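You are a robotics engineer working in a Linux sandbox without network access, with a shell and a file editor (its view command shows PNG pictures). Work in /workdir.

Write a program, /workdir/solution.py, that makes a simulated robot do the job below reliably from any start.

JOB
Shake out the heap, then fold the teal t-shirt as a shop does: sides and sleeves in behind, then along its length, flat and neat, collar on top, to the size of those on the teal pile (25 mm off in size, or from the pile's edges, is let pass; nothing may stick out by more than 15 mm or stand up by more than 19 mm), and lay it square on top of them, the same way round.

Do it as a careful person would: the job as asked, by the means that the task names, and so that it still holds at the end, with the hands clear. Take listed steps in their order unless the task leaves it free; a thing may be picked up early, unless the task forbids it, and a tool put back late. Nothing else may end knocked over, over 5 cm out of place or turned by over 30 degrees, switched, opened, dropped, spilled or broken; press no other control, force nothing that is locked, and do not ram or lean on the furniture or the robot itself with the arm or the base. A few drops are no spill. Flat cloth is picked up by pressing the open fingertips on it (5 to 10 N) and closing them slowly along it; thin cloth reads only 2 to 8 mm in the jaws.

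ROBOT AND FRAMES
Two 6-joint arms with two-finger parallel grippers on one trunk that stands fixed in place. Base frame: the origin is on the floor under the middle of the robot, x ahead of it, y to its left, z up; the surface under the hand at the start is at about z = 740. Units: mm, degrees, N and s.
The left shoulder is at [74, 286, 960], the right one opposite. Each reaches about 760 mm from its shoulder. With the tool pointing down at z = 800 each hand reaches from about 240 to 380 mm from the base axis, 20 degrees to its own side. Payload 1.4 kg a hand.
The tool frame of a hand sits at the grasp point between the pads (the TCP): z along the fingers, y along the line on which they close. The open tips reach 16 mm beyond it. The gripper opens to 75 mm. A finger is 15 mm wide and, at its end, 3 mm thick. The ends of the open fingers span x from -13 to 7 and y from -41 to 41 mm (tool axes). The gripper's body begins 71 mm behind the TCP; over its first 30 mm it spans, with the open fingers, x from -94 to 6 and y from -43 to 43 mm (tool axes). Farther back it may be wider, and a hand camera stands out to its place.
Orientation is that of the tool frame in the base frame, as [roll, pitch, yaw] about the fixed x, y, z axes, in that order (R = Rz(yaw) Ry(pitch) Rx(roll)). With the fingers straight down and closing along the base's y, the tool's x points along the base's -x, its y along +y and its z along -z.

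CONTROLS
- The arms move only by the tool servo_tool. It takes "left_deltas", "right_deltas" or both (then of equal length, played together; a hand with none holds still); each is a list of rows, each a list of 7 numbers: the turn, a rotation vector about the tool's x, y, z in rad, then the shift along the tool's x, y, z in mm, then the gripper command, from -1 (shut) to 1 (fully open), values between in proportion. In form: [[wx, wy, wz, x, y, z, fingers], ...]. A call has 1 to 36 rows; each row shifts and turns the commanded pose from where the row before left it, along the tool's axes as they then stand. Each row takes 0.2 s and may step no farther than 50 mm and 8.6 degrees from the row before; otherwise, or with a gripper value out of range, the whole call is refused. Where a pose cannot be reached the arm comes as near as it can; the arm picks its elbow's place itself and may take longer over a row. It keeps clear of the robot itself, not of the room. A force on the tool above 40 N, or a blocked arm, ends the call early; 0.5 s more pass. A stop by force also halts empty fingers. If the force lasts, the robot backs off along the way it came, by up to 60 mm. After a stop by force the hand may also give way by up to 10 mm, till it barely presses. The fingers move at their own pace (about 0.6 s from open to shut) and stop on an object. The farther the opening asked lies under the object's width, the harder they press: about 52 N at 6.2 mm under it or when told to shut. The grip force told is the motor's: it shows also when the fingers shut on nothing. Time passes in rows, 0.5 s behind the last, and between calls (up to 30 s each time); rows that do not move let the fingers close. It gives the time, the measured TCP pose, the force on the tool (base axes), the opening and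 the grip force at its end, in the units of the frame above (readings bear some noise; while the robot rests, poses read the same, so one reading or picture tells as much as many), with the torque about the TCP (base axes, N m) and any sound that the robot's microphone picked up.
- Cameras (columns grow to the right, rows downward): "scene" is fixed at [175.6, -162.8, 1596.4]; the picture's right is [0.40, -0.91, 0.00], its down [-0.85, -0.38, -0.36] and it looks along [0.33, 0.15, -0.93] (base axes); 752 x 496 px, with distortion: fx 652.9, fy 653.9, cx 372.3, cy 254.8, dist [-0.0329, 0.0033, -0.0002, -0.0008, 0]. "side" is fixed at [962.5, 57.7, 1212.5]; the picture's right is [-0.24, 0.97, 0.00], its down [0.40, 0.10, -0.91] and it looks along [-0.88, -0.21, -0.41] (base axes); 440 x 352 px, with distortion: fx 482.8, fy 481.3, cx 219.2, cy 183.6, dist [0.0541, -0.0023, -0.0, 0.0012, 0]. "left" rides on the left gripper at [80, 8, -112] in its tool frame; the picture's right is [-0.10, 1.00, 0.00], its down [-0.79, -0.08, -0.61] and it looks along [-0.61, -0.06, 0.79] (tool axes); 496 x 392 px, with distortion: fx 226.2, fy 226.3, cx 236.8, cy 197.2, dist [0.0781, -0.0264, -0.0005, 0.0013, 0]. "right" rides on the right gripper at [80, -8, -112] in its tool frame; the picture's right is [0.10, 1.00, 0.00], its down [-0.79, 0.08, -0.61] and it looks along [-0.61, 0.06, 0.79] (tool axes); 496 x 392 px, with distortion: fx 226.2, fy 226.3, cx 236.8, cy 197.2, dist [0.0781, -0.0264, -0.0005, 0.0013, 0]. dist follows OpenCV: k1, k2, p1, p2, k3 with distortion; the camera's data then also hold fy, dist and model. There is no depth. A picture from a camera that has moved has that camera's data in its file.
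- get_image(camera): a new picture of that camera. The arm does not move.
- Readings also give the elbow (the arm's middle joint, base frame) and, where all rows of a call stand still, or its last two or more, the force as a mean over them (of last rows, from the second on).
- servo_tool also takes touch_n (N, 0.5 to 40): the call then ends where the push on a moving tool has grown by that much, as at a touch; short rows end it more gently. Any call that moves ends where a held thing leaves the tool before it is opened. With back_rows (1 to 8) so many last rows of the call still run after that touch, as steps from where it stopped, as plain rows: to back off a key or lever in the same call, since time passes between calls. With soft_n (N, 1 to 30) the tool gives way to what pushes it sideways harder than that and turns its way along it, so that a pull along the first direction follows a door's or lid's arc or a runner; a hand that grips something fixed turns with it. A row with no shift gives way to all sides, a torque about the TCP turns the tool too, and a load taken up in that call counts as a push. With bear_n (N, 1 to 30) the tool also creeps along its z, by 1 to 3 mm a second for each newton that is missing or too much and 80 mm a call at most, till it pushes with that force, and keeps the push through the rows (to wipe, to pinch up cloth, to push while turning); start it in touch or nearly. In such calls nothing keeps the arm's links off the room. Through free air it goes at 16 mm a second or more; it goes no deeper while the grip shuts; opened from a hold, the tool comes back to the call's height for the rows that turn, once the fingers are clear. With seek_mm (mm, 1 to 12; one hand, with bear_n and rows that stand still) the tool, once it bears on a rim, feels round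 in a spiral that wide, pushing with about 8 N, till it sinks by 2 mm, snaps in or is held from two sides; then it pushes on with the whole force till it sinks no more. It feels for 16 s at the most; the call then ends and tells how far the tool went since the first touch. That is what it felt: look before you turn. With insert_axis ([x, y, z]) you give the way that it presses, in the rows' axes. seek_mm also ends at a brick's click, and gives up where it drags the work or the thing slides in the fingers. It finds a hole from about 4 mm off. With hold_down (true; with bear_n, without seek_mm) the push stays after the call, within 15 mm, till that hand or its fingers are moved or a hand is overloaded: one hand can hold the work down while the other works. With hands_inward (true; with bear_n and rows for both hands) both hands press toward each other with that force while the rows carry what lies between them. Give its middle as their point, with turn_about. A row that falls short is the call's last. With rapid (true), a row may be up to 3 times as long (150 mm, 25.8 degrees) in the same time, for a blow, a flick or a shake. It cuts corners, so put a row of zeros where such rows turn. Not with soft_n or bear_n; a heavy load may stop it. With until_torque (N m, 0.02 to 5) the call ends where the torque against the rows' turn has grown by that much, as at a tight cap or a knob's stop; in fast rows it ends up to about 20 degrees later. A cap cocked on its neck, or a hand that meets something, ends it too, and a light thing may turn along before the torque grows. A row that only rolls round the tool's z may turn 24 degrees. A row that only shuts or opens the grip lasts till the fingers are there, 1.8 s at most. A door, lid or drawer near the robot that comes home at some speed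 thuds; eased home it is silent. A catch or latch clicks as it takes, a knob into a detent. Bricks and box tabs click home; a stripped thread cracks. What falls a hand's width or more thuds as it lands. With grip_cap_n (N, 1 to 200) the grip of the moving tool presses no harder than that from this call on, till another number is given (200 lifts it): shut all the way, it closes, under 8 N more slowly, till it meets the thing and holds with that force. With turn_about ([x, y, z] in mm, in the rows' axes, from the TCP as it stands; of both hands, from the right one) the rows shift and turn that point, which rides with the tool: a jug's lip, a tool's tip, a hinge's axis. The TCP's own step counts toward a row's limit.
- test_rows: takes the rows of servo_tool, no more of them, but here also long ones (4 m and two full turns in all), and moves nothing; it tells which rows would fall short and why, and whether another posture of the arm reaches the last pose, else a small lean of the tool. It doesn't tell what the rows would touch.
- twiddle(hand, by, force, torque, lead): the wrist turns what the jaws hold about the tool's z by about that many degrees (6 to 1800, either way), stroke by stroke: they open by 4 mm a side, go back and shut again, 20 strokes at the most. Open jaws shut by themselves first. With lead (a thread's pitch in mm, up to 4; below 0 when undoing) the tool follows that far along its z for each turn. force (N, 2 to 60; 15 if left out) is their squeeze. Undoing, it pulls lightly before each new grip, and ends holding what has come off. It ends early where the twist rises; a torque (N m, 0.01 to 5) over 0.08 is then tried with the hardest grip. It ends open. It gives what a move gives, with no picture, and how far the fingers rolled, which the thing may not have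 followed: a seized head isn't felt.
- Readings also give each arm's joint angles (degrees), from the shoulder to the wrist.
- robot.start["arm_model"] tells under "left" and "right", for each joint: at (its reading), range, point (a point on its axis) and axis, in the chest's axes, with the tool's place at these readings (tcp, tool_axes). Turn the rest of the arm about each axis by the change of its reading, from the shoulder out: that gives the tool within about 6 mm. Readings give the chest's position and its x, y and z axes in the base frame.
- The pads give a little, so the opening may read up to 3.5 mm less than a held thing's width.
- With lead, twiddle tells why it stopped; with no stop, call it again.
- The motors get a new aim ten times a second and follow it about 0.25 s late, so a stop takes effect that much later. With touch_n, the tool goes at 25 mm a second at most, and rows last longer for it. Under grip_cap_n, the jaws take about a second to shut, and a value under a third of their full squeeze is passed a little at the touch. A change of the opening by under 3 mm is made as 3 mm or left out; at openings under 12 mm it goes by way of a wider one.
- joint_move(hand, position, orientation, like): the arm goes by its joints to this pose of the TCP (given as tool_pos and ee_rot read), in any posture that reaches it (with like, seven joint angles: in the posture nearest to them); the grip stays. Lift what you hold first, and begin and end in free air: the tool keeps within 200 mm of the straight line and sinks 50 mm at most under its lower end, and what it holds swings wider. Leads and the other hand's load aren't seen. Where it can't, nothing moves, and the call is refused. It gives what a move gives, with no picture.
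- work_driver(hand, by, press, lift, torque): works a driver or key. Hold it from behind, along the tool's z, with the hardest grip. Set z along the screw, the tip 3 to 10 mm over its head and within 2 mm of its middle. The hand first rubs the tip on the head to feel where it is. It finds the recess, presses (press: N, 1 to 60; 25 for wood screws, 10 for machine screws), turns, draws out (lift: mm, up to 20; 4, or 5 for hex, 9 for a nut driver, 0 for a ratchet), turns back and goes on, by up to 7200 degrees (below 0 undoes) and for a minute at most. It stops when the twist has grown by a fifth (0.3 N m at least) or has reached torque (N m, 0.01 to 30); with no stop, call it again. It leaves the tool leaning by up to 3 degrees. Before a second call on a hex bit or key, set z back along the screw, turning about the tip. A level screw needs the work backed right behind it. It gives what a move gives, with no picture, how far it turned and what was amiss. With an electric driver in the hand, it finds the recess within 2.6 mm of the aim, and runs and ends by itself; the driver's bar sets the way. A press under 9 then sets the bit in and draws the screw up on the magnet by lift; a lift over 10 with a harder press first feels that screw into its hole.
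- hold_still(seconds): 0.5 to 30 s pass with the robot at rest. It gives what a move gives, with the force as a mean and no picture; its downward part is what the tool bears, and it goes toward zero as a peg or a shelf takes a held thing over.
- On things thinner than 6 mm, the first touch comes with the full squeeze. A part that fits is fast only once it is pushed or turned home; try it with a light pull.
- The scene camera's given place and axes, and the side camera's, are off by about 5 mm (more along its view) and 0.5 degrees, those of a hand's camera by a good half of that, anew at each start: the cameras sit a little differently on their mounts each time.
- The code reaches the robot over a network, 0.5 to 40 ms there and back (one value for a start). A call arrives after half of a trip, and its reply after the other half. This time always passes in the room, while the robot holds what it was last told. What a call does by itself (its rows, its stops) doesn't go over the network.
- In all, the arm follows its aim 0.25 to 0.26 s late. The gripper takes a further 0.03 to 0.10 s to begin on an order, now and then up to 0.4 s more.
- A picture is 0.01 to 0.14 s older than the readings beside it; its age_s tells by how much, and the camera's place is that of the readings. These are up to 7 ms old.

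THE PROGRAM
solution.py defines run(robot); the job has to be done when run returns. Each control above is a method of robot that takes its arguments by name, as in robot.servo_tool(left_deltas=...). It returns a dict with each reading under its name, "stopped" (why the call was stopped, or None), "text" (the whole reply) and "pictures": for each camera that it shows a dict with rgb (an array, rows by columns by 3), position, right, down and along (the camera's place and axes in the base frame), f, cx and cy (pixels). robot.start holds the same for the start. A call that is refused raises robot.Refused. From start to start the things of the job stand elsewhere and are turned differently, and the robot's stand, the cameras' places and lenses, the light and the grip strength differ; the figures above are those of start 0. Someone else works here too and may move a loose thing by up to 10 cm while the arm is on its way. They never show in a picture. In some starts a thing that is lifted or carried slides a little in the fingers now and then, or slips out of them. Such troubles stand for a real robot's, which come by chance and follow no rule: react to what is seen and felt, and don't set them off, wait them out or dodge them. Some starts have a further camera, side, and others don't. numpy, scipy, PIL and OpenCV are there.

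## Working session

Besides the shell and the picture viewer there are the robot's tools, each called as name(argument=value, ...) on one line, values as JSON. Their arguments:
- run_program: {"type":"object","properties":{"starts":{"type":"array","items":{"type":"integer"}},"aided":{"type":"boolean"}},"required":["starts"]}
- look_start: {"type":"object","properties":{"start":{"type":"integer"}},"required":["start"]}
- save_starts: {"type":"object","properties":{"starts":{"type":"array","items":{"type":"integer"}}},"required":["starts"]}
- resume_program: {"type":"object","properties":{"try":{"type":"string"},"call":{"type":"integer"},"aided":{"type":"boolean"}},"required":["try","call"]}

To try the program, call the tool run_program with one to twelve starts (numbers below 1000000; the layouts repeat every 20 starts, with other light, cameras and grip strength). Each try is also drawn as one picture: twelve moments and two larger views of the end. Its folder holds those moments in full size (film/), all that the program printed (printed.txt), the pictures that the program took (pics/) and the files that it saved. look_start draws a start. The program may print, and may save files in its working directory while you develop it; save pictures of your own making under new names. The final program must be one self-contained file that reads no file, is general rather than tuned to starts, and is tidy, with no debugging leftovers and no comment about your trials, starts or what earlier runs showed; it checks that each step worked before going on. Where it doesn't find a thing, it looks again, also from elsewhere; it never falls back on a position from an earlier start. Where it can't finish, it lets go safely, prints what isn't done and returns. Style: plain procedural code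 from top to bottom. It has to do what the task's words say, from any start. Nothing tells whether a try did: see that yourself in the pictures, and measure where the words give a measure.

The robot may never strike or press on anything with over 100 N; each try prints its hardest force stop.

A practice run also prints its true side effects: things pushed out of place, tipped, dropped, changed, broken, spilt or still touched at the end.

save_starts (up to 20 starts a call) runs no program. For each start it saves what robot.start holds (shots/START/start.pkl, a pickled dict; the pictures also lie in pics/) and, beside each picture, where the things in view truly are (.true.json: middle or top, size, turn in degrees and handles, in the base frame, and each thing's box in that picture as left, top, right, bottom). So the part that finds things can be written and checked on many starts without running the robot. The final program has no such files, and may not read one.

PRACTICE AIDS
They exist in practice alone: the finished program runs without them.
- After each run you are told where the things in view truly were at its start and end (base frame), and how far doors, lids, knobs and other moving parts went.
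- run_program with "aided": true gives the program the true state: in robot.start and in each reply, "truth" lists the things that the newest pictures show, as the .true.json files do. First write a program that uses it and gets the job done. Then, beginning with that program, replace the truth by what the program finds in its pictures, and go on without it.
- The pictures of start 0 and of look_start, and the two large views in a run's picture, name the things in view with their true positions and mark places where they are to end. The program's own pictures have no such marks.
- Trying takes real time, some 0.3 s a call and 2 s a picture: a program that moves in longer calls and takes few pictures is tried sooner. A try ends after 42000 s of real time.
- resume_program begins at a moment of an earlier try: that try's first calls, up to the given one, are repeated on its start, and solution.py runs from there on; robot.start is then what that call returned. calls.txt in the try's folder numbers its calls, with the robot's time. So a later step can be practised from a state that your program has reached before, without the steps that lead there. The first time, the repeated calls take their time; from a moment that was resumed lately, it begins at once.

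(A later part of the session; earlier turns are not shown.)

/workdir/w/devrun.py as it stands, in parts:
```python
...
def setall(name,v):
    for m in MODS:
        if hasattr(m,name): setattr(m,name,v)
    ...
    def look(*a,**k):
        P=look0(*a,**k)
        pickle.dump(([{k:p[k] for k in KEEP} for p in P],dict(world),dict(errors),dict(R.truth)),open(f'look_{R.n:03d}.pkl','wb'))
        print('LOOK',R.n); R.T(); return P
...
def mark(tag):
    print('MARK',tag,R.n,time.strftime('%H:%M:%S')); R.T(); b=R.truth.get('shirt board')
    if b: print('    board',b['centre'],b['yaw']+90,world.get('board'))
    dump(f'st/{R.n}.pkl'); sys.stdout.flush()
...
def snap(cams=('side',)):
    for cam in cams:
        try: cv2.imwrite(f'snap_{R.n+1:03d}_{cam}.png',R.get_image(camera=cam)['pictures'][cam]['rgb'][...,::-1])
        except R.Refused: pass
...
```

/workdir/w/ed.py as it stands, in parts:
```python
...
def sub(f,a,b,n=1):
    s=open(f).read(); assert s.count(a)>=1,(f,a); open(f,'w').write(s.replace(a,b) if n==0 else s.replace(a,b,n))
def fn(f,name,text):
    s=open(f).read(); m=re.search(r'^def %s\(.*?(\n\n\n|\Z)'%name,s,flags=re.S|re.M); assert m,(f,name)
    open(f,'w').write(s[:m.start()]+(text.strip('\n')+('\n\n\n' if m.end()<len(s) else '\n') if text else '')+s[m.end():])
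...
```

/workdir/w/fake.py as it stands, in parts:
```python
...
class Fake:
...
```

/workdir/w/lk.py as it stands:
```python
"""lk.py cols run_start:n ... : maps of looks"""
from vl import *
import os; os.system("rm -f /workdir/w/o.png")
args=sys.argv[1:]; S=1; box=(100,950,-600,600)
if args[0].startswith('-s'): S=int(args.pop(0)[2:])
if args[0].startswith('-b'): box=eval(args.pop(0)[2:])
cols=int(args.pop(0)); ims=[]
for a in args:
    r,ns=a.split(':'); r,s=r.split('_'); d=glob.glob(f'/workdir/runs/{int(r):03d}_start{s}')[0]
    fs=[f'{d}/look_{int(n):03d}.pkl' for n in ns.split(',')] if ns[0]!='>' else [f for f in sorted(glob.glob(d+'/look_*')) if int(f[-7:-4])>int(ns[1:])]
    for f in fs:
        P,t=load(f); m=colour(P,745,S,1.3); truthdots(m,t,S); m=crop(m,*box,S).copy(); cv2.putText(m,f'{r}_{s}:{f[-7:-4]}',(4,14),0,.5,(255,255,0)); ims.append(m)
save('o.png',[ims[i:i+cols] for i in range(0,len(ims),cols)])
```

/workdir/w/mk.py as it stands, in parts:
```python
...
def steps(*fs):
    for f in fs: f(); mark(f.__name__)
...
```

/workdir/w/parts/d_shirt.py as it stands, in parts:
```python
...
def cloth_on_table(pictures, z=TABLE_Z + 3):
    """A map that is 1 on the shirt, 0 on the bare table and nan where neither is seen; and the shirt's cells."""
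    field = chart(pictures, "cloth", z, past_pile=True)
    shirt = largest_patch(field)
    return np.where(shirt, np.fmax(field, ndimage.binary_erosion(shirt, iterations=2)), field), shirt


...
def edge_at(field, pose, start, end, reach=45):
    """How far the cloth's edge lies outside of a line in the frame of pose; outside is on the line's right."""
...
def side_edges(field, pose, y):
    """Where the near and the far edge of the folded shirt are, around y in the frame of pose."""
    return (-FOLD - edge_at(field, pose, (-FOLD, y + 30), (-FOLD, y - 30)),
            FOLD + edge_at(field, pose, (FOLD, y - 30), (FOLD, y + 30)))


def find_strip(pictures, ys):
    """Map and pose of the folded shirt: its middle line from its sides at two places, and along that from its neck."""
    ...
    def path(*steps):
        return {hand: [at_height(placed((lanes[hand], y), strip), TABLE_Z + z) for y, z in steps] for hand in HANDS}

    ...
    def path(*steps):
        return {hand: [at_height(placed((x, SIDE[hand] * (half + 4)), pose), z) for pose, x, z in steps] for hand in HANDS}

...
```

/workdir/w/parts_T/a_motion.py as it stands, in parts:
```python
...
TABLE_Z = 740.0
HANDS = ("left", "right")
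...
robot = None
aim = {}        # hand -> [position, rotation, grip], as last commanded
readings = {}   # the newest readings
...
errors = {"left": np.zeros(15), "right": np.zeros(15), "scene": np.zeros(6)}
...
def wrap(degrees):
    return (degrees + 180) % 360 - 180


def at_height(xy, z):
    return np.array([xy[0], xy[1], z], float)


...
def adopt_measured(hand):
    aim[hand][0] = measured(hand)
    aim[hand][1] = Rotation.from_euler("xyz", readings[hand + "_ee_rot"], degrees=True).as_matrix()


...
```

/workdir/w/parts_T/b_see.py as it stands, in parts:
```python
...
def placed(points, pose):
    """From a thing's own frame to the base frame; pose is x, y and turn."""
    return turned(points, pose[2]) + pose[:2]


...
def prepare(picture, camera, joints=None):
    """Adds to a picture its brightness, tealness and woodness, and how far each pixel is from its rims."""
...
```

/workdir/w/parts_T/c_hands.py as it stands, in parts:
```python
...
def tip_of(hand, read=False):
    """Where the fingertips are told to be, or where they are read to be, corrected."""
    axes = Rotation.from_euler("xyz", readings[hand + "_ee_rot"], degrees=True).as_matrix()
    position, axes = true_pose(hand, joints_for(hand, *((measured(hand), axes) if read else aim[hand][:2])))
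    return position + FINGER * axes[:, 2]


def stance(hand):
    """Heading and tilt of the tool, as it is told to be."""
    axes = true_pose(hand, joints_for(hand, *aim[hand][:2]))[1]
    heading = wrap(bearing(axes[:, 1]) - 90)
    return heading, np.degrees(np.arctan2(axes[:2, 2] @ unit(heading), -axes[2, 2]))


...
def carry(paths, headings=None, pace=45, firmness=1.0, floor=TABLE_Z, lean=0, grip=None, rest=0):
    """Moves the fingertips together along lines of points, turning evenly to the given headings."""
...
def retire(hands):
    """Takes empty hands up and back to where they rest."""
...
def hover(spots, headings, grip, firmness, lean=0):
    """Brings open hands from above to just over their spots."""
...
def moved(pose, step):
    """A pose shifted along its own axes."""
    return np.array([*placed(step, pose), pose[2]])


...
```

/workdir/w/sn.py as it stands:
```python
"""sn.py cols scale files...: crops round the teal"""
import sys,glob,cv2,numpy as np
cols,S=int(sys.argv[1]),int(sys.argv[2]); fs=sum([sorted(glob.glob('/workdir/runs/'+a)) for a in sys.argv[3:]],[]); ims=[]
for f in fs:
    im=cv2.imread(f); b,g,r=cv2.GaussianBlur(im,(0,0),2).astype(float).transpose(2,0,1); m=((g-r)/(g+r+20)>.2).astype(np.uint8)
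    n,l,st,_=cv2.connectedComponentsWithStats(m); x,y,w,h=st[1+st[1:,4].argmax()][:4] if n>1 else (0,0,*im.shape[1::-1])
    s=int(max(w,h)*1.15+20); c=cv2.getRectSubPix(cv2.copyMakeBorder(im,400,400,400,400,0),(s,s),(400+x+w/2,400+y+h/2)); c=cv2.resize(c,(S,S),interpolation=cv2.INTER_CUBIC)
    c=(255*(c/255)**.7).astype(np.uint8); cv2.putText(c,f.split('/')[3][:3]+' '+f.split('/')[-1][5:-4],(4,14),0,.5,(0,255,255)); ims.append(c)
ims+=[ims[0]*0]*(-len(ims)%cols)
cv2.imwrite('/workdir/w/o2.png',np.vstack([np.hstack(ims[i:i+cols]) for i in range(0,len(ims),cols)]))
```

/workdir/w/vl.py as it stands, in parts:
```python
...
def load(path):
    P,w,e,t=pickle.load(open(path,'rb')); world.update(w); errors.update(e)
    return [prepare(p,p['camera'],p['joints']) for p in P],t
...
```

```bash
cd /workdir; cat w/parts/d_shirt.py
```

```text
from c_hands import *
# ---------------------------------------------------------------- finding the shirt

# The shirt's own frame starts in the middle of its hem; x runs across it, and the collar lies towards -y.
HALF_OUTLINE = -np.array([(231, 0), (238, 395), (278, 380), (368, 492), (338, 528), (213, 607),
                          (93, 657), (78, 673), (50, 658), (20, 652)], float)
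OUTLINE = np.vstack([HALF_OUTLINE, HALF_OUTLINE[::-1] * (-1, 1), HALF_OUTLINE[:1]])
FOLD = 139.0   # from the middle to a side fold
SHOULDER, NECK, COLLAR = -637.0, -652.0, -673.0   # where the shirt ends: at a side fold, in the middle, and at most


def largest_patch(field):
    labels, count = ndimage.label(ndimage.binary_opening(field > 0.5, iterations=2))
    sizes = np.bincount(labels.ravel())[1:]
    if not count or sizes.max() * CELL ** 2 < 8000:
        raise Trouble("the shirt is not in sight")
    return ndimage.binary_fill_holes(ndimage.binary_dilation(labels == 1 + sizes.argmax(), iterations=3, mask=field > 0.5))


def cloth_on_table(pictures, z=TABLE_Z + 3):
    """A map that is 1 on the shirt, 0 on the bare table and nan where neither is seen; and the shirt's cells."""
    field = chart(pictures, "cloth", z, past_pile=True)
    shirt = largest_patch(field)
    return np.where(shirt, np.fmax(field, ndimage.binary_erosion(shirt, iterations=2)), field), shirt


def heap_on_table():
    """The cells that the shirt covers in every view, so that its height adds nothing to its outline."""
    pictures = look()
    views = [in_picture(picture, "cloth", MAP_XY, TABLE_Z + 6) for picture in pictures]
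    views.append(np.where(np.abs(MAP_XY[..., 1] + 40) < 240,
                          in_picture(take_picture("scene"), "cloth", MAP_XY, TABLE_Z + 6), np.nan))
    return largest_patch(np.where(inside(MAP_XY, world["board"], BOARD_SIZE, -10), 0, np.fmin.reduce(views)))


def outermost_tip(shirt, origin):
    """The shirt's tip that is farthest from origin: where to pinch it, and the way that it points."""
    points = MAP_XY[shirt]
    tip = points[np.linalg.norm(points - origin, axis=1).argmax()]
    direction = bearing(tip - points[np.linalg.norm(points - tip, axis=1) < 60].mean(0))
    tip = points[np.linalg.norm(points - tip, axis=1) < 25].mean(0)
    return tip, direction


def piece(wanted):
    points, normals = beads(OUTLINE, 8)
    keep = wanted(*points.T)
    return points[keep], normals[keep]


# Pieces of the outline on the side that is nearer to the robot.
HEM_PIECE = piece(lambda x, y: (x < 20) & (y > -220))
SHOULDER_PIECE = piece(lambda x, y: (x < 85) & (y < -590))
SLEEVE_PIECE = piece(lambda x, y: (x < -220) & (y < -385))
NECK_PIECE = piece(lambda x, y: y < -640)
TOP_PIECE = piece(lambda x, y: (x < 90) & (y < -300))


def fit(field, outline, pose, tolerance=5):
    """Settles a piece of the outline on the map; gives its pose and the share of it that fits."""
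    pose, off = settle(field, *outline, pose)
    return pose, np.mean(np.abs(off) < tolerance)


def search(field, outline, turns, tolerance=5):
    poses = best_poses(slopes_of(field, tolerance + 1), *outline, turns)
    return max((fit(field, outline, pose, tolerance) for pose in poses[:5]), key=lambda found: found[1])


def edge_at(field, pose, start, end, reach=45):
    """How far the cloth's edge lies outside of a line in the frame of pose; outside is on the line's right."""
    points, normals = beads(np.array([start, end], float), 8)
    off = edge_offsets(lambda p: on_map(field, p), placed(points, pose), turned(normals, pose[2]), reach, 0.3)
    if np.isfinite(off).mean() < 0.3:
        raise Trouble("an edge of the shirt is not where it should be")
    return np.nanmedian(off)


def shows_print(pictures, pose):
    chest = placed(np.mgrid[-70:71:5, -530:-420:5].reshape(2, -1).T, pose)
    share = np.mean(on_map(chart(pictures, "teal", TABLE_Z + 3), chest) < 0.4)
    print("print", share)
    return share > 0.08


# ---------------------------------------------------------------- room on the table

def on_table(points, margin):
    return inside(points, world["table"], TABLE_SIZE, margin).all()


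def choose_bed():
    """Where the shirt is to lie once its sides are folded: collar to the right, on the table and in reach."""
    return np.array([445.0, max(y for y in range(100, 291, 5) if y == 100 or on_table((790, y), 0)), 0.0])


def board_places(side, turn):
    """Places on the table to which the board can be pushed from where it belongs, the nearest first."""
    for distance in range(0, 520, 10):
        for slant in sorted(np.linspace(-0.9, 0.9, 9) * SLANT, key=abs):
            pose = np.array([*placed(distance * np.array([slant, side]), world["home"]), turn])
            if on_table(placed(rectangle(*BOARD_SIZE), pose), -70):
                yield pose


def make_room():
    """Slides the board to the right till it is clear of the bed, but still in reach."""
    def effort(pose):
        return reach("right", placed((0, -BOARD_SIZE[1] / 2), pose)).clip(570) + 0.3 * np.linalg.norm(pose - world["home"])

    def room(pose):
        return COLLAR - local(placed(rectangle(*BOARD_SIZE), pose), world["bed"])[:, 1].max()

    goal = min((pose for pose in board_places(-1, world["bed"][2]) if room(pose) > 42), key=effort)
    print("room", goal, reach("right", placed((0, -BOARD_SIZE[1] / 2), goal)))
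    move_board(goal, lambda pose: room(pose) > 25)


# ---------------------------------------------------------------- from a heap to a flat shirt

def across(direction, hand, spot):
    """The heading at which the jaws shut along a direction."""
    outward = bearing(spot - shoulder(hand)[:2]) / 2
    return outward + wrap(2 * (direction + 90 - outward)) / 2


def pinch_tip(hand, shirt, origin):
    spot, direction = outermost_tip(shirt, origin)
    pinch({hand: spot}, {hand: across(direction, hand, spot)})


def raised(hand, height):
    return at_height(tip_of(hand), max(tip_of(hand)[2], TABLE_Z + height))


def hold_up(middle, length, height):
    """Raises the cloth between the hands, level and taut; gives its length."""
    carry({hand: [raised(hand, 90), (450, middle + SIDE[hand] * length / 2, TABLE_Z + height)] for hand in HANDS},
          dict.fromkeys(HANDS, 0), 60, 0.3)
    return pull_taut()


def take_heap():
    """Takes the shirt by its outermost tip, with the right hand if that reaches it."""
    shirt = heap_on_table()
    middle = MAP_XY[shirt].mean(0)
    shirt &= np.minimum(reach("left", MAP_XY), reach("right", MAP_XY)) < 680
    shirt &= inside(MAP_XY, world["table"], TABLE_SIZE, 15) & (MAP_XY[..., 0] > 250)
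    spot, _ = outermost_tip(shirt, middle)
    pinch_tip("right" if reach("right", spot) < max(650, reach("left", spot)) else "left", shirt, middle)


def hand_over():
    """The left hand trails the shirt to the right, where the right hand takes the same tip."""
    retire(["right"])
    carry({"left": [raised("left", 160), (420, 170, 1400), (420, 140, 1100), (420, -150, TABLE_Z + 50),
                    (420, -200, TABLE_Z + 15)]}, {"left": -45}, 60, 0.1)
    let_go(["left"])
    retire(["left"])
    pinch_tip("right", heap_on_table(), (420, 370))


def shake_out(middle):
    """Shakes the shirt from the right hand, and takes the trailing corner with the left; gives their distance."""
    for z in (1440, 1180):
        retire(["left"])
        carry({"right": [raised("right", 160), (400, -10, 1300), (360, 10, 1500)]}, {"right": 45}, 60, 0.1)
        shake(["right"], (-60, -110, 0))
        carry({"right": [(380, -70, z), (410, -300, z - 15), (430, -450, z - 190)]}, {"right": -10}, 45, 0.1)
        _, shirt = cloth_on_table(peek("left", (390, -40)))
        if MAP_XY[shirt][:, 1].max() > -240:
            pinch_tip("left", shirt & (MAP_XY[..., 1] > -300), (430, -640))
            return hold_up(middle, min(gap(), 630), 550)
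    raise Trouble("the shirt does not hang down from the hand")


def lay_away(middle, length, hanging, far, height):
    """Shakes the shirt between the hands and draws it away over the table, so that what hangs down lies flat."""
    shake(HANDS, (-130, 0, 0))
    lanes = {hand: middle + SIDE[hand] * (length + 16) / 2 for hand in HANDS}

    def end(choices, z):
        x = next((x for x in choices if all(awkwardness(hand, np.array([x, lanes[hand], TABLE_Z + z]), 0, 0.3) < 8
                                            for hand in HANDS)), choices[-1])
        print("lay", x, z, length)
        return {hand: [(x, lanes[hand], TABLE_Z + z)] for hand in HANDS}

    carry(end(range(220, 450, 10), hanging), dict.fromkeys(HANDS, 0), 40, 0.3)
    devrun.snap()
    carry(end(range(far, 700, -5), height), dict.fromkeys(HANDS, 0), 40, 0.3)
    devrun.snap()


def take_one_side():
    """Regrips till the hands hold a sleeve and the hem's corner on the same side, with the front away from them."""
    middle = max(y for y in range(-200, 31, 5) if on_table((740, y + 375), 0))
    for attempt in range(10):
        if "right" not in holding:
            hand_over()
        length = shake_out(middle)
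        print("diagonal", length)
        if length < 735:   # not yet a sleeve and the opposite corner
            let_go(["left" if length > 600 and attempt % 3 < 2 else "right"])
            continue
        lay_away(middle, length, 450, 740, 75)
        let_go(["right"])
        pictures = peek("right", (400, middle - 90))
        pose, share = search(cloth_on_table(pictures)[0], TOP_PIECE, range(-63, -26, 3), 14)
        print("sleeve", pose, share)
        if share > 0.55:
            pinch({"right": placed((-208, -598), pose)}, {"right": pose[2]})
            if not shows_print(pictures, pose):
                return
            let_go(["left"])
    raise Trouble("the shirt would not open")


# ---------------------------------------------------------------- folding

def spread_out():
    """Lays the shirt out face up, by a shoulder and a corner of the hem."""
    middle = world["bed"][1] - 305
    for _ in range(3):   # while it hangs slack, a hem that lies over the held edge can slip off
        carry({hand: [raised(hand, 90), (450, middle + SIDE[hand] * 215, TABLE_Z + 620 + 50 * SIDE[hand])] for hand in HANDS},
              dict.fromkeys(HANDS, 0), 60, 0.3)
        shake(HANDS, (130, 0, -60), 1)
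        length = hold_up(middle, 545, 610)
        print("side", length)
        if length > 575:
            break
    lay_away(middle, length, 585, 820, 100)
    let_go(HANDS)
    retire(HANDS)


def inspect(face_up):
    """The map of the cloth, and the shirt's pose as its hem and as its shoulder show it."""
    pictures = look()
    field, _ = cloth_on_table(pictures)
    (hem, hem_share), (top, top_share) = (search(field, outline, range(-21, 22, 3)) for outline in (HEM_PIECE, SHOULDER_PIECE))
    print("inspect", hem, hem_share, top, top_share)
    if min(hem_share, top_share) < 0.5 or shows_print(pictures, top) != face_up:
        raise Trouble("the shirt does not lie flat and the right way up")
    return field, hem, top


def fold_first_side():
    """Lifts the shirt by the near fold line, so that this side drops behind it, and lays it over onto its face."""
    _, hem, top = inspect(True)
    pinch({"left": placed((-FOLD - 8, -14), hem), "right": placed((-FOLD - 8, SHOULDER + 18), top)},
          {"left": hem[2] + 90, "right": top[2] - 90}, 0.2)
    middle = world["bed"][1] + SHOULDER / 2
    lay_away(middle, hold_up(middle, 590, 545), 505, 810, 45)
    let_go(HANDS)
    retire(HANDS)


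def fold_second_side():
    """Turns the near side and its sleeve over like a page, about a line that is parallel to the first fold."""
    field, hem, top = inspect(False)
    sleeve, share = fit(field, SLEEVE_PIECE, top, 8)
    far = [placed((FOLD + edge_at(field, frame, (FOLD, y - 60), (FOLD, y + 60), 60), y), frame)
           for frame, y in ((hem, -100), (top, -500))]
    strip = moved(np.array([*far[0], bearing(far[0] - far[1]) - 90]), (-FOLD, 100))
    print("sleeve", sleeve, share, "strip", strip, local(far[0], hem), local(far[1], top))
    if share < 0.5:
        raise Trouble("the sleeve does not lie flat")
    spots = {"left": placed((-225, -14), hem), "right": placed((-354, -492), sleeve)}
    pinch(spots, {"left": hem[2] - 90, "right": sleeve[2] + 95}, 0.1)
    arcs = {}
    for hand, short in (("left", 0), ("right", 8)):
        x, y = local(spots[hand], strip)
        arcs[hand] = [at_height(placed((-FOLD + (x + FOLD + short * angle / 180) * unit(angle)[0], y + 4 * SIDE[hand]), strip),
                                TABLE_Z + 5 + angle / 12 - 0.88 * (x + FOLD) * unit(angle)[1]) for angle in range(30, 181, 30)]
    carry(arcs, {"left": strip[2] - 90, "right": strip[2] + 55}, 35)
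    devrun.snap()
    let_go(HANDS)
    world["strip"] = strip


def slide(spots, start, goal, headings):
    """Slides the shirt from one pose to another under the fingertips; spots and headings are in its own frame."""
    def stances(pose):
        return {hand: pose[2] + headings[hand] for hand in HANDS}

    hover({hand: placed(spots[hand], start) for hand in HANDS}, stances(start), 0.4, 3)
    carry({hand: [at_height(placed(spots[hand], start), TABLE_Z - 6)] for hand in HANDS}, pace=15, firmness=3)
    landed = {hand: local(tip_of(hand, read=True)[:2], start) for hand in HANDS}
    carry({hand: [at_height(placed(landed[hand], pose), TABLE_Z - 6) for pose in np.linspace(start, goal, 7)[1:]]
           for hand in HANDS}, stances(goal), 25, 3)
    carry({hand: [tip_of(hand) + at_height(placed(landed[hand], goal) - tip_of(hand, read=True)[:2], 0)]
           for hand in HANDS}, pace=20, firmness=3)
    carry({hand: [at_height(tip_of(hand, read=True), TABLE_Z + z) for z in (0, 40, 200)] for hand in HANDS})
    retire(HANDS)


def draw_nearer():
    slide({"left": (45 - FOLD, -70), "right": (45 - FOLD, -560)}, world["strip"], world["bed"], dict.fromkeys(HANDS, 0))


def side_edges(field, pose, y):
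    """Where the near and the far edge of the folded shirt are, around y in the frame of pose."""
    return (-FOLD - edge_at(field, pose, (-FOLD, y + 30), (-FOLD, y - 30)),
            FOLD + edge_at(field, pose, (FOLD, y - 30), (FOLD, y + 30)))


def find_strip(pictures, ys):
    """Map and pose of the folded shirt: its middle line from its sides at two places, and along that from its neck."""
    field, shirt = cloth_on_table(pictures, TABLE_Z + 5)
    middle, _, turn = cv2.minAreaRect(MAP_XY[shirt].astype(np.float32))
    pose = np.array([*middle, wrap(4 * turn) / 4])
    pose = moved(pose, (0, local(MAP_XY[shirt], pose)[:, 1].min() - COLLAR))
    middles = [placed((np.mean(side_edges(field, pose, y)), y), pose) for y in ys]
    pose = moved(np.array([*middles[0], bearing(middles[0] - middles[1]) - 90]), (0, -ys[0]))
    return field, moved(pose, (0, -edge_at(field, pose, (-25, NECK), (25, NECK))))


HEM_ENDS = -570.0


def fold_length():
    """Lifts the hem, which draws the shirt a little to the left, and lays it over onto the sleeves."""
    field, strip = find_strip(look(), (-100, -500))
    hem = edge_at(field, strip, (120, 0), (-120, 0))
    print("strip", strip, hem, np.array([side_edges(field, strip, y) for y in range(-40, -600, -110)]).T)
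    near, far = side_edges(field, strip, -40)
    lanes = {"left": far - 13, "right": near + 13}
    pinch({hand: placed((x, edge_at(field, strip, (x + 12, 0), (x - 12, 0)) - 13), strip) for hand, x in lanes.items()},
          {"left": strip[2] - 40, "right": strip[2] + 60}, -0.2, lean=40)
    lanes = {hand: lanes[hand] - 3 * SIDE[hand] for hand in HANDS}

    def path(*steps):
        return {hand: [at_height(placed((lanes[hand], y), strip), TABLE_Z + z) for y, z in steps] for hand in HANDS}

    carry(path((-20, 50), (-13, 215)), {"left": strip[2] - 50, "right": strip[2] + 80}, 35, lean=60)
    devrun.snap(("side", "scene"))
    strip = moved(strip, (0, 120))
    carry(path((-300, 255), (-430, 215), (-500, 135)), {"left": strip[2] - 50, "right": strip[2] + 60}, 35, lean=45)
    carry(path((HEM_ENDS + 30, 35)), {"left": strip[2] - 45, "right": strip[2] + 60}, 30, lean=45)
    devrun.snap(("side", "scene"))
    world["strip"] = strip
    let_go(HANDS)
    retire(HANDS)


# ---------------------------------------------------------------- onto the pile

STACK_HEADINGS = {"left": -60, "right": -70}


def bring_board():
    """Slides the board up to the folded shirt, where both hands can lay that on the pile."""
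    def room(pose):
        return COLLAR - local(placed(rectangle(*BOARD_SIZE), pose), world["strip"])[:, 1].max()

    def in_reach(pose):
        return 385 < pose[0] and awkwardness("left", at_height(placed((135, 115), pose), PILE_Z + 15), -55, 0.3) < 7

    pictures = look()
    find_board(pictures)
    _, world["strip"] = find_strip(pictures, (-380, -540))
    goal = min((pose for pose in board_places(1, world["strip"][2]) if room(pose) > 45),
               key=lambda pose: np.linalg.norm((pose[:2] - (420, -150)) * (2, 1)))
    print("packet", world["strip"], "board goal", goal, in_reach(goal), in_reach(goal - (0, 20, 0)))
    move_board(goal, lambda pose: in_reach(pose) and pose[1] > goal[1] - 30)


def stack():
    """Takes the folded shirt by its open end, turns it, and lays it over onto the pile."""
    pictures = look()
    find_board(pictures)
    field, strip = find_strip(pictures, (-380, -540))
    crease = -300 + edge_at(field, strip, (100, -300), (-100, -300))
    near, far = side_edges(field, strip, -570)
    print("packet", strip, "length", crease - COLLAR, "width", far - near)
    grip, half = -608, (far - near) / 2 - 24
    held = moved(strip, (0, grip)) - (0, 0, 90)   # x towards the collar, as in the board's frame
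    pinch({hand: placed((0, SIDE[hand] * half), held) for hand in HANDS}, {"left": strip[2] + 15, "right": strip[2] + 15}, 1)
    pile = moved(world["board"], (-8, 4)) + (0, 0, 1)
    end, hanging = moved(pile, ((crease + COLLAR) / 2 - grip, 0)), crease - grip

    def path(*steps):
        return {hand: [at_height(placed((x, SIDE[hand] * (half + 4)), pose), z) for pose, x, z in steps] for hand in HANDS}

    top = PILE_Z + hanging + 40
    carry(path((held, -10, TABLE_Z + 50), (held, -150, top)), pace=35, firmness=0.3)
    devrun.snap(("side", "scene"))
    turning = [(pose, 0, top) for pose in np.linspace(moved(held, (-150, 0)), moved(end, (-hanging, 0)), 5)[1:]]
    headings = {hand: pile[2] + STACK_HEADINGS[hand] for hand in HANDS}
    carry(path(*turning), headings, 35, 0.3)
    devrun.snap(("side", "scene"))
    carry(path((end, -hanging, top - 60), (end, -0.45 * hanging, PILE_Z + 0.6 * hanging), (end, -10, PILE_Z + 60), (end, 0, PILE_Z + 15)),
          headings, 30, 0.3)
    devrun.snap(("side", "scene"))
    let_go(HANDS)
    retire(HANDS)


def put_board_back():
    home = world["home"]
    move_board(home, lambda pose: abs(local(home[:2], pose)[1]) < 15)
```

```bash
cd /workdir; cat w/mk.py; cat w/devrun.py; cat w/ed.py; cat solution.py; cat w/drv_full.py; cat w/sl.sh w/ms.sh; cat w/fake.py | head -60
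```

```text
"""mk.py try call 'code' | - : driver that resumes"""
import sys,glob,textwrap
t,n,code=sys.argv[1:4]
if code=='-': code=sys.stdin.read()
st=max((f for f in glob.glob(f'/workdir/runs/{t}/st/*.pkl') if int(f.split('/')[-1][:-4])<=int(n)),key=lambda f:int(f.split('/')[-1][:-4]))
open('/workdir/solution.py','w').write(f'''import sys; sys.path.insert(0,'/workdir/w')
import devrun; from devrun import mark, snap
from d_shirt import *
import d_shirt as d, traceback
def steps(*fs):
    for f in fs: f(); mark(f.__name__)
def run(r):
    R=devrun.begin(r,'{st}'); R.n={n}
    try:
{textwrap.indent(code,' '*8)}
    except Exception: traceback.print_exc(file=sys.stdout)
''')
import sys,os,pickle,time,traceback,glob
sys.path.insert(0,'/workdir/w'); sys.path.insert(0,'/workdir/w/parts')
import numpy as np, devlog, importlib
import a_motion as c
np.set_printoptions(precision=1,suppress=True,linewidth=200,legacy='1.25')
MODS=[importlib.import_module(os.path.basename(f)[:-3]) for f in sorted(glob.glob('/workdir/w/parts/?_*.py'))]
def setall(name,v):
    for m in MODS:
        if hasattr(m,name): setattr(m,name,v)
from b_see import *
KEEP=('rgb','position','right','down','along','f','fy','cx','cy','dist','camera','joints')
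R=None
def begin(r,resume=None):
    global R
    MODS[3].devrun=sys.modules[__name__]; devlog.quiet(); R=devlog.Tap(r,c); setall('robot',R); readings.update(r.start)
    os.makedirs('st',exist_ok=True); R.hook=lambda:dump(f'st/{R.n}.pkl')
    look0=MODS[1].look
    def look(*a,**k):
        P=look0(*a,**k)
        pickle.dump(([{k:p[k] for k in KEEP} for p in P],dict(world),dict(errors),dict(R.truth)),open(f'look_{R.n:03d}.pkl','wb'))
        print('LOOK',R.n); R.T(); return P
    setall('look',look)
    peek0=MODS[2].peek
    def peek(*a,**k):
        P=peek0(*a,**k)
        pickle.dump(([{k:p[k] for k in KEEP} for p in P],dict(world),dict(errors),dict(R.truth)),open(f'look_{R.n:03d}.pkl','wb'))
        print('PEEK',R.n); R.T(); return P
    setall('peek',peek)
    cal0=MODS[1].calibrate
    def calibrate(high,low):
        pickle.dump(([{k:p[k] for k in KEEP} for p in high],[{k:p[k] for k in KEEP} for p in low],dict(R.truth)),open('cal.pkl','wb')); cal0(high,low)
        b=R.truth.get('shirt board'); print('CAL',world,errors,b and world['board']-[*b['centre'][:2],b['yaw']+90])
    setall('calibrate',calibrate)
    if resume:
        S=pickle.load(open(resume,'rb')); aim.update(S['aim']); world.update(S['world']); errors.update(S['errors']); holding.update(S['holding']); R.n=S['n']; R.truth.update(S['truth']); readings.update(S['readings'])
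        return R
    for h in HANDS: aim[h]=[None,None,1.0]; adopt_measured(h)
    sweep({h:[joints_for(h,at_height(aim[h][0],max(aim[h][0][2],1000)),aim[h][1]),REST[h]] for h in HANDS},grip=-1)
    return R
def mark(tag):
    print('MARK',tag,R.n,time.strftime('%H:%M:%S')); R.T(); b=R.truth.get('shirt board')
    if b: print('    board',b['centre'],b['yaw']+90,world.get('board'))
    dump(f'st/{R.n}.pkl'); sys.stdout.flush()
def dump(f):
    pickle.dump(dict(aim=aim,world=world,errors=errors,holding=holding,n=R.n,truth=R.truth,readings={k:v for k,v in readings.items() if k not in('pictures','truth')}),open(f,'wb'))
def snap(cams=('side',)):
    for cam in cams:
        try: cv2.imwrite(f'snap_{R.n+1:03d}_{cam}.png',R.get_image(camera=cam)['pictures'][cam]['rgb'][...,::-1])
        except R.Refused: pass
def keep(P):
    pickle.dump(([{k:p[k] for k in KEEP} for p in P],dict(world),dict(errors),dict(R.truth)),open(f'look_{R.n:03d}.pkl','wb')); print('PEEK',R.n); R.T()
def scan(c,hand='left',base=740,xs=(-110,0,110),ys=(-70,70)):
    ch=MODS[2]; P=[]
    for i,y in enumerate(ys):
        for x in xs[::1-2*(i%2)]:
            j,cost=ch.options(hand,np.array([c[0]+x+30,c[1]+y,base+150.]),0,3,lean=-20)
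            sweep({hand:[j[np.unravel_index(cost.argmin(),cost.shape)]]},grip=-1,rest=1); P.append(take_picture(hand))
    ch.retire([hand]); keep(P)
import re
def sub(f,a,b,n=1):
    s=open(f).read(); assert s.count(a)>=1,(f,a); open(f,'w').write(s.replace(a,b) if n==0 else s.replace(a,b,n))
def fn(f,name,text):
    s=open(f).read(); m=re.search(r'^def %s\(.*?(\n\n\n|\Z)'%name,s,flags=re.S|re.M); assert m,(f,name)
    open(f,'w').write(s[:m.start()]+(text.strip('\n')+('\n\n\n' if m.end()<len(s) else '\n') if text else '')+s[m.end():])
A,B,C,D=['/workdir/w/parts/'+n+'.py' for n in('a_motion','b_see','c_hands','d_shirt')]
import sys; sys.path.insert(0,'/workdir/w')
import devrun; from devrun import mark, snap
from d_shirt import *
import d_shirt as d, traceback
def steps(*fs):
    for f in fs: f(); mark(f.__name__)
def run(r):
    R=devrun.begin(r,'/workdir/runs/046_start25/st/128.pkl'); R.n=128
    try:
        retire(HANDS); S=world['strip']; piv=(0,-200); spot=(-70,-580)
        def pose(a):
            p=moved(S,piv); p[2]+=a; return moved(p,-np.array(piv))
        hover({'right':placed(spot,S)},{'right':60},-0.2,3)
        carry({'right':[at_height(placed(spot,S),TABLE_Z-8)]},pace=15,firmness=3)
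        for a0,a1 in((0,-15),(-15,-45),(-45,-92)):
            carry({'right':[at_height(placed(spot,pose(a)),TABLE_Z-8) for a in np.linspace(a0,a1,4)[1:]]},{'right':60+a1},30,3); snap(('right','scene')); mark(a1)
        carry({'right':[at_height(tip_of('right',read=True),TABLE_Z+z) for z in (0,40,200)]}); retire(HANDS); d.look()

    except Exception: traceback.print_exc(file=sys.stdout)
import sys; sys.path.insert(0,'/workdir/w')
import devrun; from devrun import mark
from d_shirt import *
import d_shirt as d, traceback
def run(r):
    devrun.begin(r)
    try:
        find_bearings(); world['home']=world['board']; world['bed']=choose_bed(); print(world['bed']); mark('cal')
        for step in (make_room, take_heap, take_one_side, spread_out,fold_first_side, fold_second_side,draw_nearer, fold_length, bring_board, stack):
            step(); mark(step.__name__)
    except Exception: traceback.print_exc(file=sys.stdout)
cat /workdir/runs/$1*/log.txt | cut -c1-170 | awk '/^    T/{if($0==last)next; last=$0} {print}'
for d in /workdir/runs/$1*; do echo "== $d"; grep -v '^#\|^    T\|^LOOK\|^PEEK\|^CAL\|^    board\|^ *[~^]*$' $d/log.txt | cut -c1-200; done
"""a robot that just follows, to catch errors in the code"""
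import sys,pickle,os; sys.path.insert(0,'/workdir/w'); sys.path.insert(0,'/workdir/w/parts')
from a_motion import *
import a_motion as c
class Fake:
    class Refused(Exception): pass
    def __init__(s,length=640):
        s.p={h:list(pose_for(h,REST[h]))+[1.] for h in HANDS}; s.t=0; s.start=s.rd(); s.L=length
    def rd(s):
        r={'stopped':None,'text':'','time_s':round(s.t,1)}
        P={h:s.p[h][0].copy() for h in HANDS}
        if len(holding)==2:
            d=P['left']-P['right']; n=np.linalg.norm(d)
            if n>s.L: P['left']-=d/n*(n-s.L)/2; P['right']+=d/n*(n-s.L)/2
        for h in HANDS:
            r[h+'_tool_pos']=P[h]; r[h+'_ee_rot']=Rotation.from_matrix(s.p[h][1]).as_euler('xyz',degrees=True); r[h+'_grip_width']=max(2.5,37.5*(s.p[h][2]+1)); r[h+'_contact_force']=[0,0,0]
        return r
    def servo_tool(s,rapid=False,**k):
        for h in HANDS:
            for row in k.get(h+'_deltas',[]):
                assert np.linalg.norm(row[3:6])<(150 if rapid else 50) and np.degrees(np.linalg.norm(row[:3]))<(25.8 if rapid else 8.6),row
                p,A,g=s.p[h]; s.p[h]=[p+A@row[3:6],A@Rotation.from_rotvec(row[:3]).as_matrix(),row[6]]
                q=joints_for(h,*s.p[h][:2]); assert np.linalg.norm(pose_for(h,q)[0]-s.p[h][0])<.5 and (q>JOINT_LOW-4).all() and (q<JOINT_HIGH+4).all(),(h,q)
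        s.t+=.5+.2*len(k.get('left_deltas') or k.get('right_deltas')); return s.rd()
```

```bash
cd /workdir; cp -r w/parts w/parts_D; python3 - <<'E'
import sys; sys.path.insert(0,'w')
from ed import *
fn(D,'slide','''
def slide(spots, poses, first, last):
    """Slides the shirt through poses under the fingertips; the spots are in its own frame."""
    hover({hand: placed(spots[hand], poses[0]) for hand in spots}, first, -0.3, 1)
    carry({hand: [at_height(placed(spots[hand], poses[0]), TABLE_Z - 8)] for hand in spots}, pace=15)
    carry({hand: [at_height(placed(spots[hand], pose), TABLE_Z - 8) for pose in poses[1:]] for hand in spots}, last, 25)
    carry({hand: [tip_of(hand) + at_height(placed(spots[hand], poses[-1]) - tip_of(hand, read=True)[:2], 0)]
           for hand in spots}, pace=20)
    devrun.snap(("side", "scene"))
    carry({hand: [at_height(tip_of(hand, read=True), TABLE_Z + z) for z in (0, 40, 200)] for hand in spots})
    retire(spots)
''')
fn(D,'draw_nearer','''
def swing_round():
    """Turns the shirt on the table till its collar points to the robot."""
    pivots = np.linspace(moved(world["strip"], (0, -250)), (670, 120, -90), 10)
    slide({"left": (-80, -210), "right": (20, -560)}, [moved(pivot, (0, 250)) for pivot in pivots],
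          {"left": 10, "right": 45}, {"left": -25, "right": -20})
''')
sub(D,'def find_strip(pictures, ys):','def find_strip(pictures, ys, about=0):')
sub(D,'pose = np.array([*middle, wrap(4 * turn) / 4])','pose = np.array([*middle, about + wrap(4 * (turn - about)) / 4])')
E
python3 w/mk.py 046_start25 128 - <<'E'
retire(HANDS); steps(swing_round); P=d.look(); field,strip=find_strip(P,(-250,-520),-90); print(strip, [side_edges(field,strip,y) for y in range(-40,-600,-110)]); world['strip']=strip; mark('seen')
E
cat w/t_fake.py; python3 - <<'E'
import sys,pickle; sys.path[:0]=['/workdir/w','/workdir/w/parts']
import fake, devrun, types
from d_shirt import *
import d_shirt as d
S=pickle.load(open('/workdir/runs/046_start25/st/128.pkl','rb')); world.update(S['world']); errors.update(S['errors']); print(world)
r=fake.Fake(); devrun.setall('robot',r); readings.update(r.start); d.devrun=types.SimpleNamespace(snap=lambda *a:print({h:(tip_of(h),stance(h)) for h in HANDS}))
for h in HANDS: aim[h]=[None,None,1.0]; adopt_measured(h)
swing_round()
E
```

```text
import sys; sys.path.insert(0,'/workdir/w')
import devrun,devlog,fake,pickle,time,traceback
from d_shirt import *
import d_shirt as d, c_hands as ch, a_motion as am
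def rig(F,s):
    W,E=pickle.load(open(f'/workdir/w/cal_{s}.pkl','rb')); world.update(W); errors.update(E); world['home']=world['board']
    devrun.setall('take_picture',lambda c:None); devrun.setall('find_board',lambda p:None); d.look=lambda *a:0; devrun.keep=lambda *a:0; d.chart=lambda *a,**k:0; d.peek=PEEK
    def mb(g,good): world['board']=g
    d.move_board=mb
    world['bed']=bed=choose_bed(); print('==',s,world['table'],bed)
    d.heap_on_table=lambda:np.ones(MAP_XY.shape[:2],bool); d.cloth_on_table=lambda *a:(None,np.ones(MAP_XY.shape[:2],bool))
    d.outermost_tip=lambda s,o:(np.array([380,10.]),90) if holding else (np.array([400,-190.]),-90) if o[1]==370 else (np.array([560,250.]),30)
    d.fit=lambda f,o,p,*a:(p,1); d.edge_at=lambda *a:0; d.shows_print=lambda *a:sys._getframe(1).f_locals.get('face_up',False)
    def srch(f,o,t,tol=5):
        if o is NECK_PIECE: return bed,0
        if o is TOP_PIECE: F.L=600; return np.array([*(np.array([320,tip_of('left')[1]-310])-turned((-368,-492),-47)),-47]),1
        return (world['packet'],1) if 'packet' in world else (moved(bed,(160,0)),1)
    world.pop('packet',0); d.search=srch; F.L=770
PEEK=ch.peek
if __name__=='__main__':
  devlog.quiet=lambda:None
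  d.devrun=devrun; devrun.snap=lambda *a:0
  V='-v' in sys.argv
  for s in [int(a) for a in sys.argv[1:] if a!='-v']:
    holding.clear(); F=fake.Fake()
    devrun.setall('robot',devlog.Tap(F,am) if V else F); readings.update(F.start)
    for h in HANDS: aim[h]=[None,None,1.0]; adopt_measured(h)
    rig(F,s)
    try:
        for f in (make_room,take_heap,take_one_side,spread_out,fold_first_side,fold_second_side,draw_nearer,fold_length,bring_board,stack):
            t0=time.time(); t=F.t; f(); print(' ',f.__name__,round(time.time()-t0,1),round(F.t-t))
    except Trouble: print(traceback.format_exc()[-900:])
{'table': array([ 521.6, -398.5,   -8.9]), 'board': array([ 369.4, -599.4,   -0.8]), 'home': array([ 342.4, -550.3,  -11.7]), 'bed': array([445., 265.,   0.]), 'strip': array([670.1, 232.8,  -1. ])}
{'left': (array([710., 200., 732.]), (-25.0, 35.99999999999997)), 'right': (array([360., 100., 732.]), (-20.0, 5.999999999999998))}
```

resume_program(try="046_start25", call=128, aided=true)

```text
start 25: the program ran to its end; ended at 194 s after 9 calls; force stops 0; side effects: shirt board was pushed out of place; picture: runs/049_start25/film.png
truly, at the start (base frame, mm): teal t-shirt middle [487.0, -131.0, 784.0], its own corners (two of the hem, then the upper outer ends) [[493.0, -37.0, 744.0], [504.0, -144.0, 742.0], [375.0, -33.0, 752.0], [557.0, -72.0, 741.0]], the middle of its top edge [440.0, -235.0, 745.0], 12% lying open
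truly, at the end (base frame, mm): teal t-shirt middle [567.0, 130.0, 749.0], its own corners (two of the hem, then the upper outer ends) [[800.0, 310.0, 726.0], [862.0, 213.0, 745.0], [416.0, 183.0, 745.0], [433.0, 49.0, 762.0]], the middle of its top edge [291.0, 114.0, 742.0], 40% lying open
truly, parts that move: smoked cupboard door turns from 0 (shut) to 110 (open) degrees: 0 at the start, 0 to 0 on the way, 0 at the end
```

```bash
cd /workdir; sh w/sl.sh 049; python3 w/sn.py 2 700 '049*/snap*'; python3 w/lk.py -s2 -b150,1000,-400,400 1 '49_25:>130'
```

```text
#129 2r 181.4s 10R  |l 334,258,1112 e-0,-3,0 F1,-0,2 w44.6 |r 342,-298,1115 e5,2,4 F0,-1,-0 w45.2
#130 2r 183.4s 7R  |l 578,0,846 e4,-10,12 F-0,-1,1 w26.8 |r 674,-335,822 e-1,-1,8 F-7,2,0 w26.2
#131 3r 184.3s 2  |l 578,3,793 e4,-8,10 F2,-2,1 w26.8 |r 676,-336,774 e2,-1,12 F-2,1,1 w26.2
#132 11r 185.3s 2  |l 581,-0,779 e7,-10,23 F-2,0,4 w26.8 |r 681,-336,758 e6,-2,22 F-5,0,2 w26.2
#133 96r 191.5s 27R  |l 709,192,782 e9,-10,25 F-6,0,2 w26.8 |r 371,92,762 e11,-2,19 F-3,-5,4 w26.0
#134 15r 192.4s 1  |l 706,196,782 e15,-15,25 F6,-2,2 w26.8 |r 366,97,762 e17,0,19 F3,-1,6 w26.2
#137 22r 194.3s 6  |l 703,193,963 e-1,-4,-5 F-6,1,-2 w26.8 |r 367,93,901 e4,-5,-46 F-0,-2,-2 w26.2
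   !! right hand out of reach, approached as far as the arm can: row 6 (row 6: the arm would meet the other arm; short by 34.0 mm and 5.0 degrees)
Traceback (most recent call last):
  File "solution.py", line 10, in run
    retire(HANDS); steps(swing_round); P=d.look(); field,strip=find_strip(P,(-250,-520),-90); print(strip, [side_edges(field,strip,y) for y in range(-40,-600,-110)]); wor
                   ~~~~~^^^^^^^^^^^^^
  File "solution.py", line 6, in steps
    for f in fs: f(); mark(f.__name__)
                 ~^^
  File "/workdir/w/parts/d_shirt.py", line 296, in swing_round
    slide({"left": (-80, -210), "right": (20, -560)}, [moved(pivot, (0, 250)) for pivot in pivots],
    ~~~~~^^^^^^^^^^^^^^^^^^^^^^^^^^^^^^^^^^^^^^^^^^^^^^^^^^^^^^^^^^^^^^^^^^^^^^^^^^^^^^^^^^^^^^^^^^
  File "/workdir/w/parts/d_shirt.py", line 289, in slide
    carry({hand: [at_height(tip_of(hand, read=True), TABLE_Z + z) for z in (0, 40, 200)] for hand in spots})
    ~~~~~^^^^^^^^^^^^^^^^^^^^^^^^^^^^^^^^^^^^^^^^^^^^^^^^^^^^^^^^^^^^^^^^^^^^^^^^^^^^^^^^^^^^^^^^^^^^^^^^^^^
  File "/workdir/w/parts/c_hands.py", line 81, in carry
    sweep(routes, 140, grip, rest)
    ~~~~~^^^^^^^^^^^^^^^^^^^^^^^^^
  File "/workdir/w/parts/a_motion.py", line 175, in sweep
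    play({hand: path + path[-1:] * rest for hand, path in poses.items()}, grip)
    ~~~~^^^^^^^^^^^^^^^^^^^^^^^^^^^^^^^^^^^^^^^^^^^^^^^^^^^^^^^^^^^^^^^^^^^^^^^
  File "/workdir/w/parts/a_motion.py", line 154, in play
    raise Trouble(reply["stopped"] or "an arm fell short of its aim")
a_motion.Trouble: an arm fell short of its aimTraceback (most recent call last):
  File "/workdir/w/lk.py", line 13, in <module>
    save('o.png',[ims[i:i+cols] for i in range(0,len(ims),cols)])
    ~~~~^^^^^^^^^^^^^^^^^^^^^^^^^^^^^^^^^^^^^^^^^^^^^^^^^^^^^^^^^
  File "/workdir/w/vl.py", line 28, in save
    W=max(r.shape[1] for r in R); A=np.vstack([np.pad(r,((0,4),(0,W-r.shape[1]),(0,0))) for r in R])
ValueError: max() iterable argument is empty
```

View /workdir/w/o2.png

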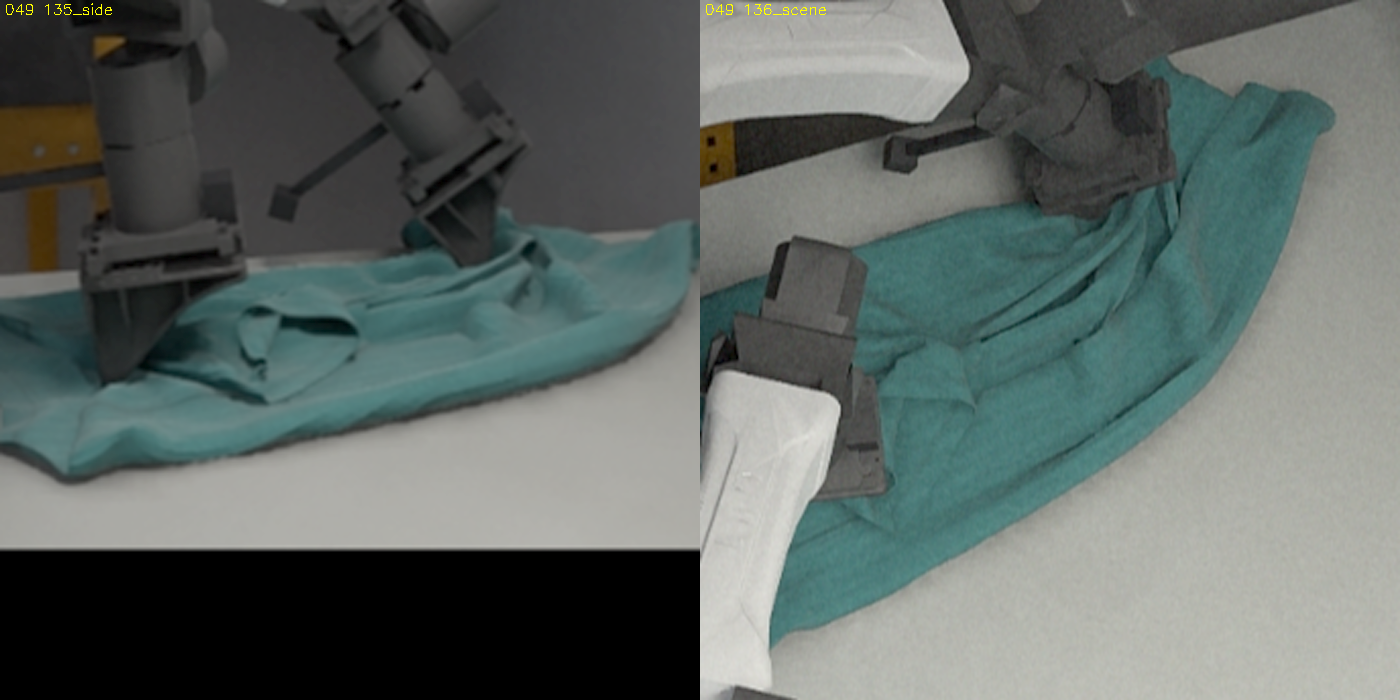

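```bash
cd /workdir; sh w/sl.sh 048 | tail -22; ls runs/048_start25; python3 - <<'E'
import sys,pickle; sys.path[:0]=['/workdir/w','/workdir/w/parts']
from d_shirt import *
P,W,E,T=pickle.load(open('/workdir/runs/048_start25/look_150.pkl','rb')); world.update(W); errors.update(E)
P=[prepare(p,p['camera'],p['joints']) for p in P]
field,shirt=cloth_on_table(P,TABLE_Z+5)
pose=np.array([890,45,-90.])
for y in (-600,-550,-500,-450,-400,-350): print(y,side_edges(field,pose,y))
for x in (-125,-110,0,110,125): print(x,-640-edge_at(field,pose,(x-10,-640),(x+10,-640)))
E
python3 w/lk.py -s2 -b150,1000,-400,400 1 '48_25:150'
```

```text
#130 2r 183.1s 6R  |r 590,-359,822 e2,-7,5 F2,-1,1 w30.2
#131 3r 184.0s 2  |r 592,-358,777 e4,-6,11 F-0,0,0 w30.2
#132 13r 185.1s 2  |r 595,-355,759 e7,-4,19 F-3,0,4 w30.2
#133 30r 186.8s 6  |r 521,-323,759 e30,-6,18 F5,-2,3 w30.0
MARK -15 135 02:21:32
    T [[613, 230, 762], [736, 246, 749], [544, -256, 745], [681, -256, 761]] neck [585, -390, 742] open 0.5 top 777.0
    board [373.0, -598.0, 744.0] -1.0 [ 369.4 -599.4   -0.8]
#136 33r 189.3s 9  |r 374,-184,758 e33,0,15 F3,-2,8 w30.0
MARK -45 138 02:22:08
    T [[679, 247, 762], [793, 218, 750], [427, -146, 751], [545, -212, 761]] neck [395, -273, 742] open 0.48 top 777.0
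    board [373.0, -598.0, 744.0] -1.0 [ 369.4 -599.4   -0.8]
#139 42r 192.4s 12  |r 297,114,762 e5,-2,19 F-1,-5,6 w30.2
MARK -92 141 02:22:52
    T [[769, 222, 762], [840, 134, 749], [358, 107, 750], [386, -25, 761]] neck [241, 46, 742] open 0.45 top 785.0
    board [373.0, -598.0, 744.0] -1.0 [ 369.4 -599.4   -0.8]
#142 15r 194.2s 6  |r 300,111,943 e-1,-2,-7 F2,2,-0 w30.2
#143 2r 196.4s 7R  |l 333,258,1112 e-1,-3,1 F-0,-1,-0 w44.6 |r 339,-304,1114 e2,-4,3 F0,-1,-0 w30.2
#144 2r 198.7s 9R  |l 468,167,1038 e-3,-2,4 F-3,-1,-1 w0.0 |r 353,-115,1103 e2,0,3 F-1,-1,0 w0.0
#147 6r 202.4s 15R  |l 370,86,1203 e1,-4,-2 F-2,0,-2 w0.0 |r 442,-520,1091 e-2,0,4 F-2,0,-2 w0.0
#150 2r 204.6s 8R  |l 337,259,1112 e3,-3,1 F-2,0,-1 w0.0 |r 338,-302,1114 e2,-2,2 F2,-0,2 w0.0
LOOK 150
    T [[769, 222, 762], [840, 134, 750], [358, 108, 749], [386, -24, 761]] neck [238, 45, 742] open 0.45 top 785.0
calls.txt
film
film.png
log.txt
look_150.pkl
pics
printed.txt
snap_134_right.png
snap_135_scene.png
snap_137_right.png
snap_138_scene.png
snap_140_right.png
snap_141_scene.png
solution.py
st
-600 (np.float64(-129.0), np.float64(144.5))
-550 (np.float64(-129.0), np.float64(143.5))
-500 (np.float64(-125.5), np.float64(144.0))
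-450 (np.float64(-119.0), np.float64(138.5))
-400 (np.float64(-120.0), np.float64(130.5))
-350 (np.float64(-128.0), np.float64(122.5))
-125 -648.0
-110 -651.5
0 -652.0
110 -660.5
125 -654.0
```

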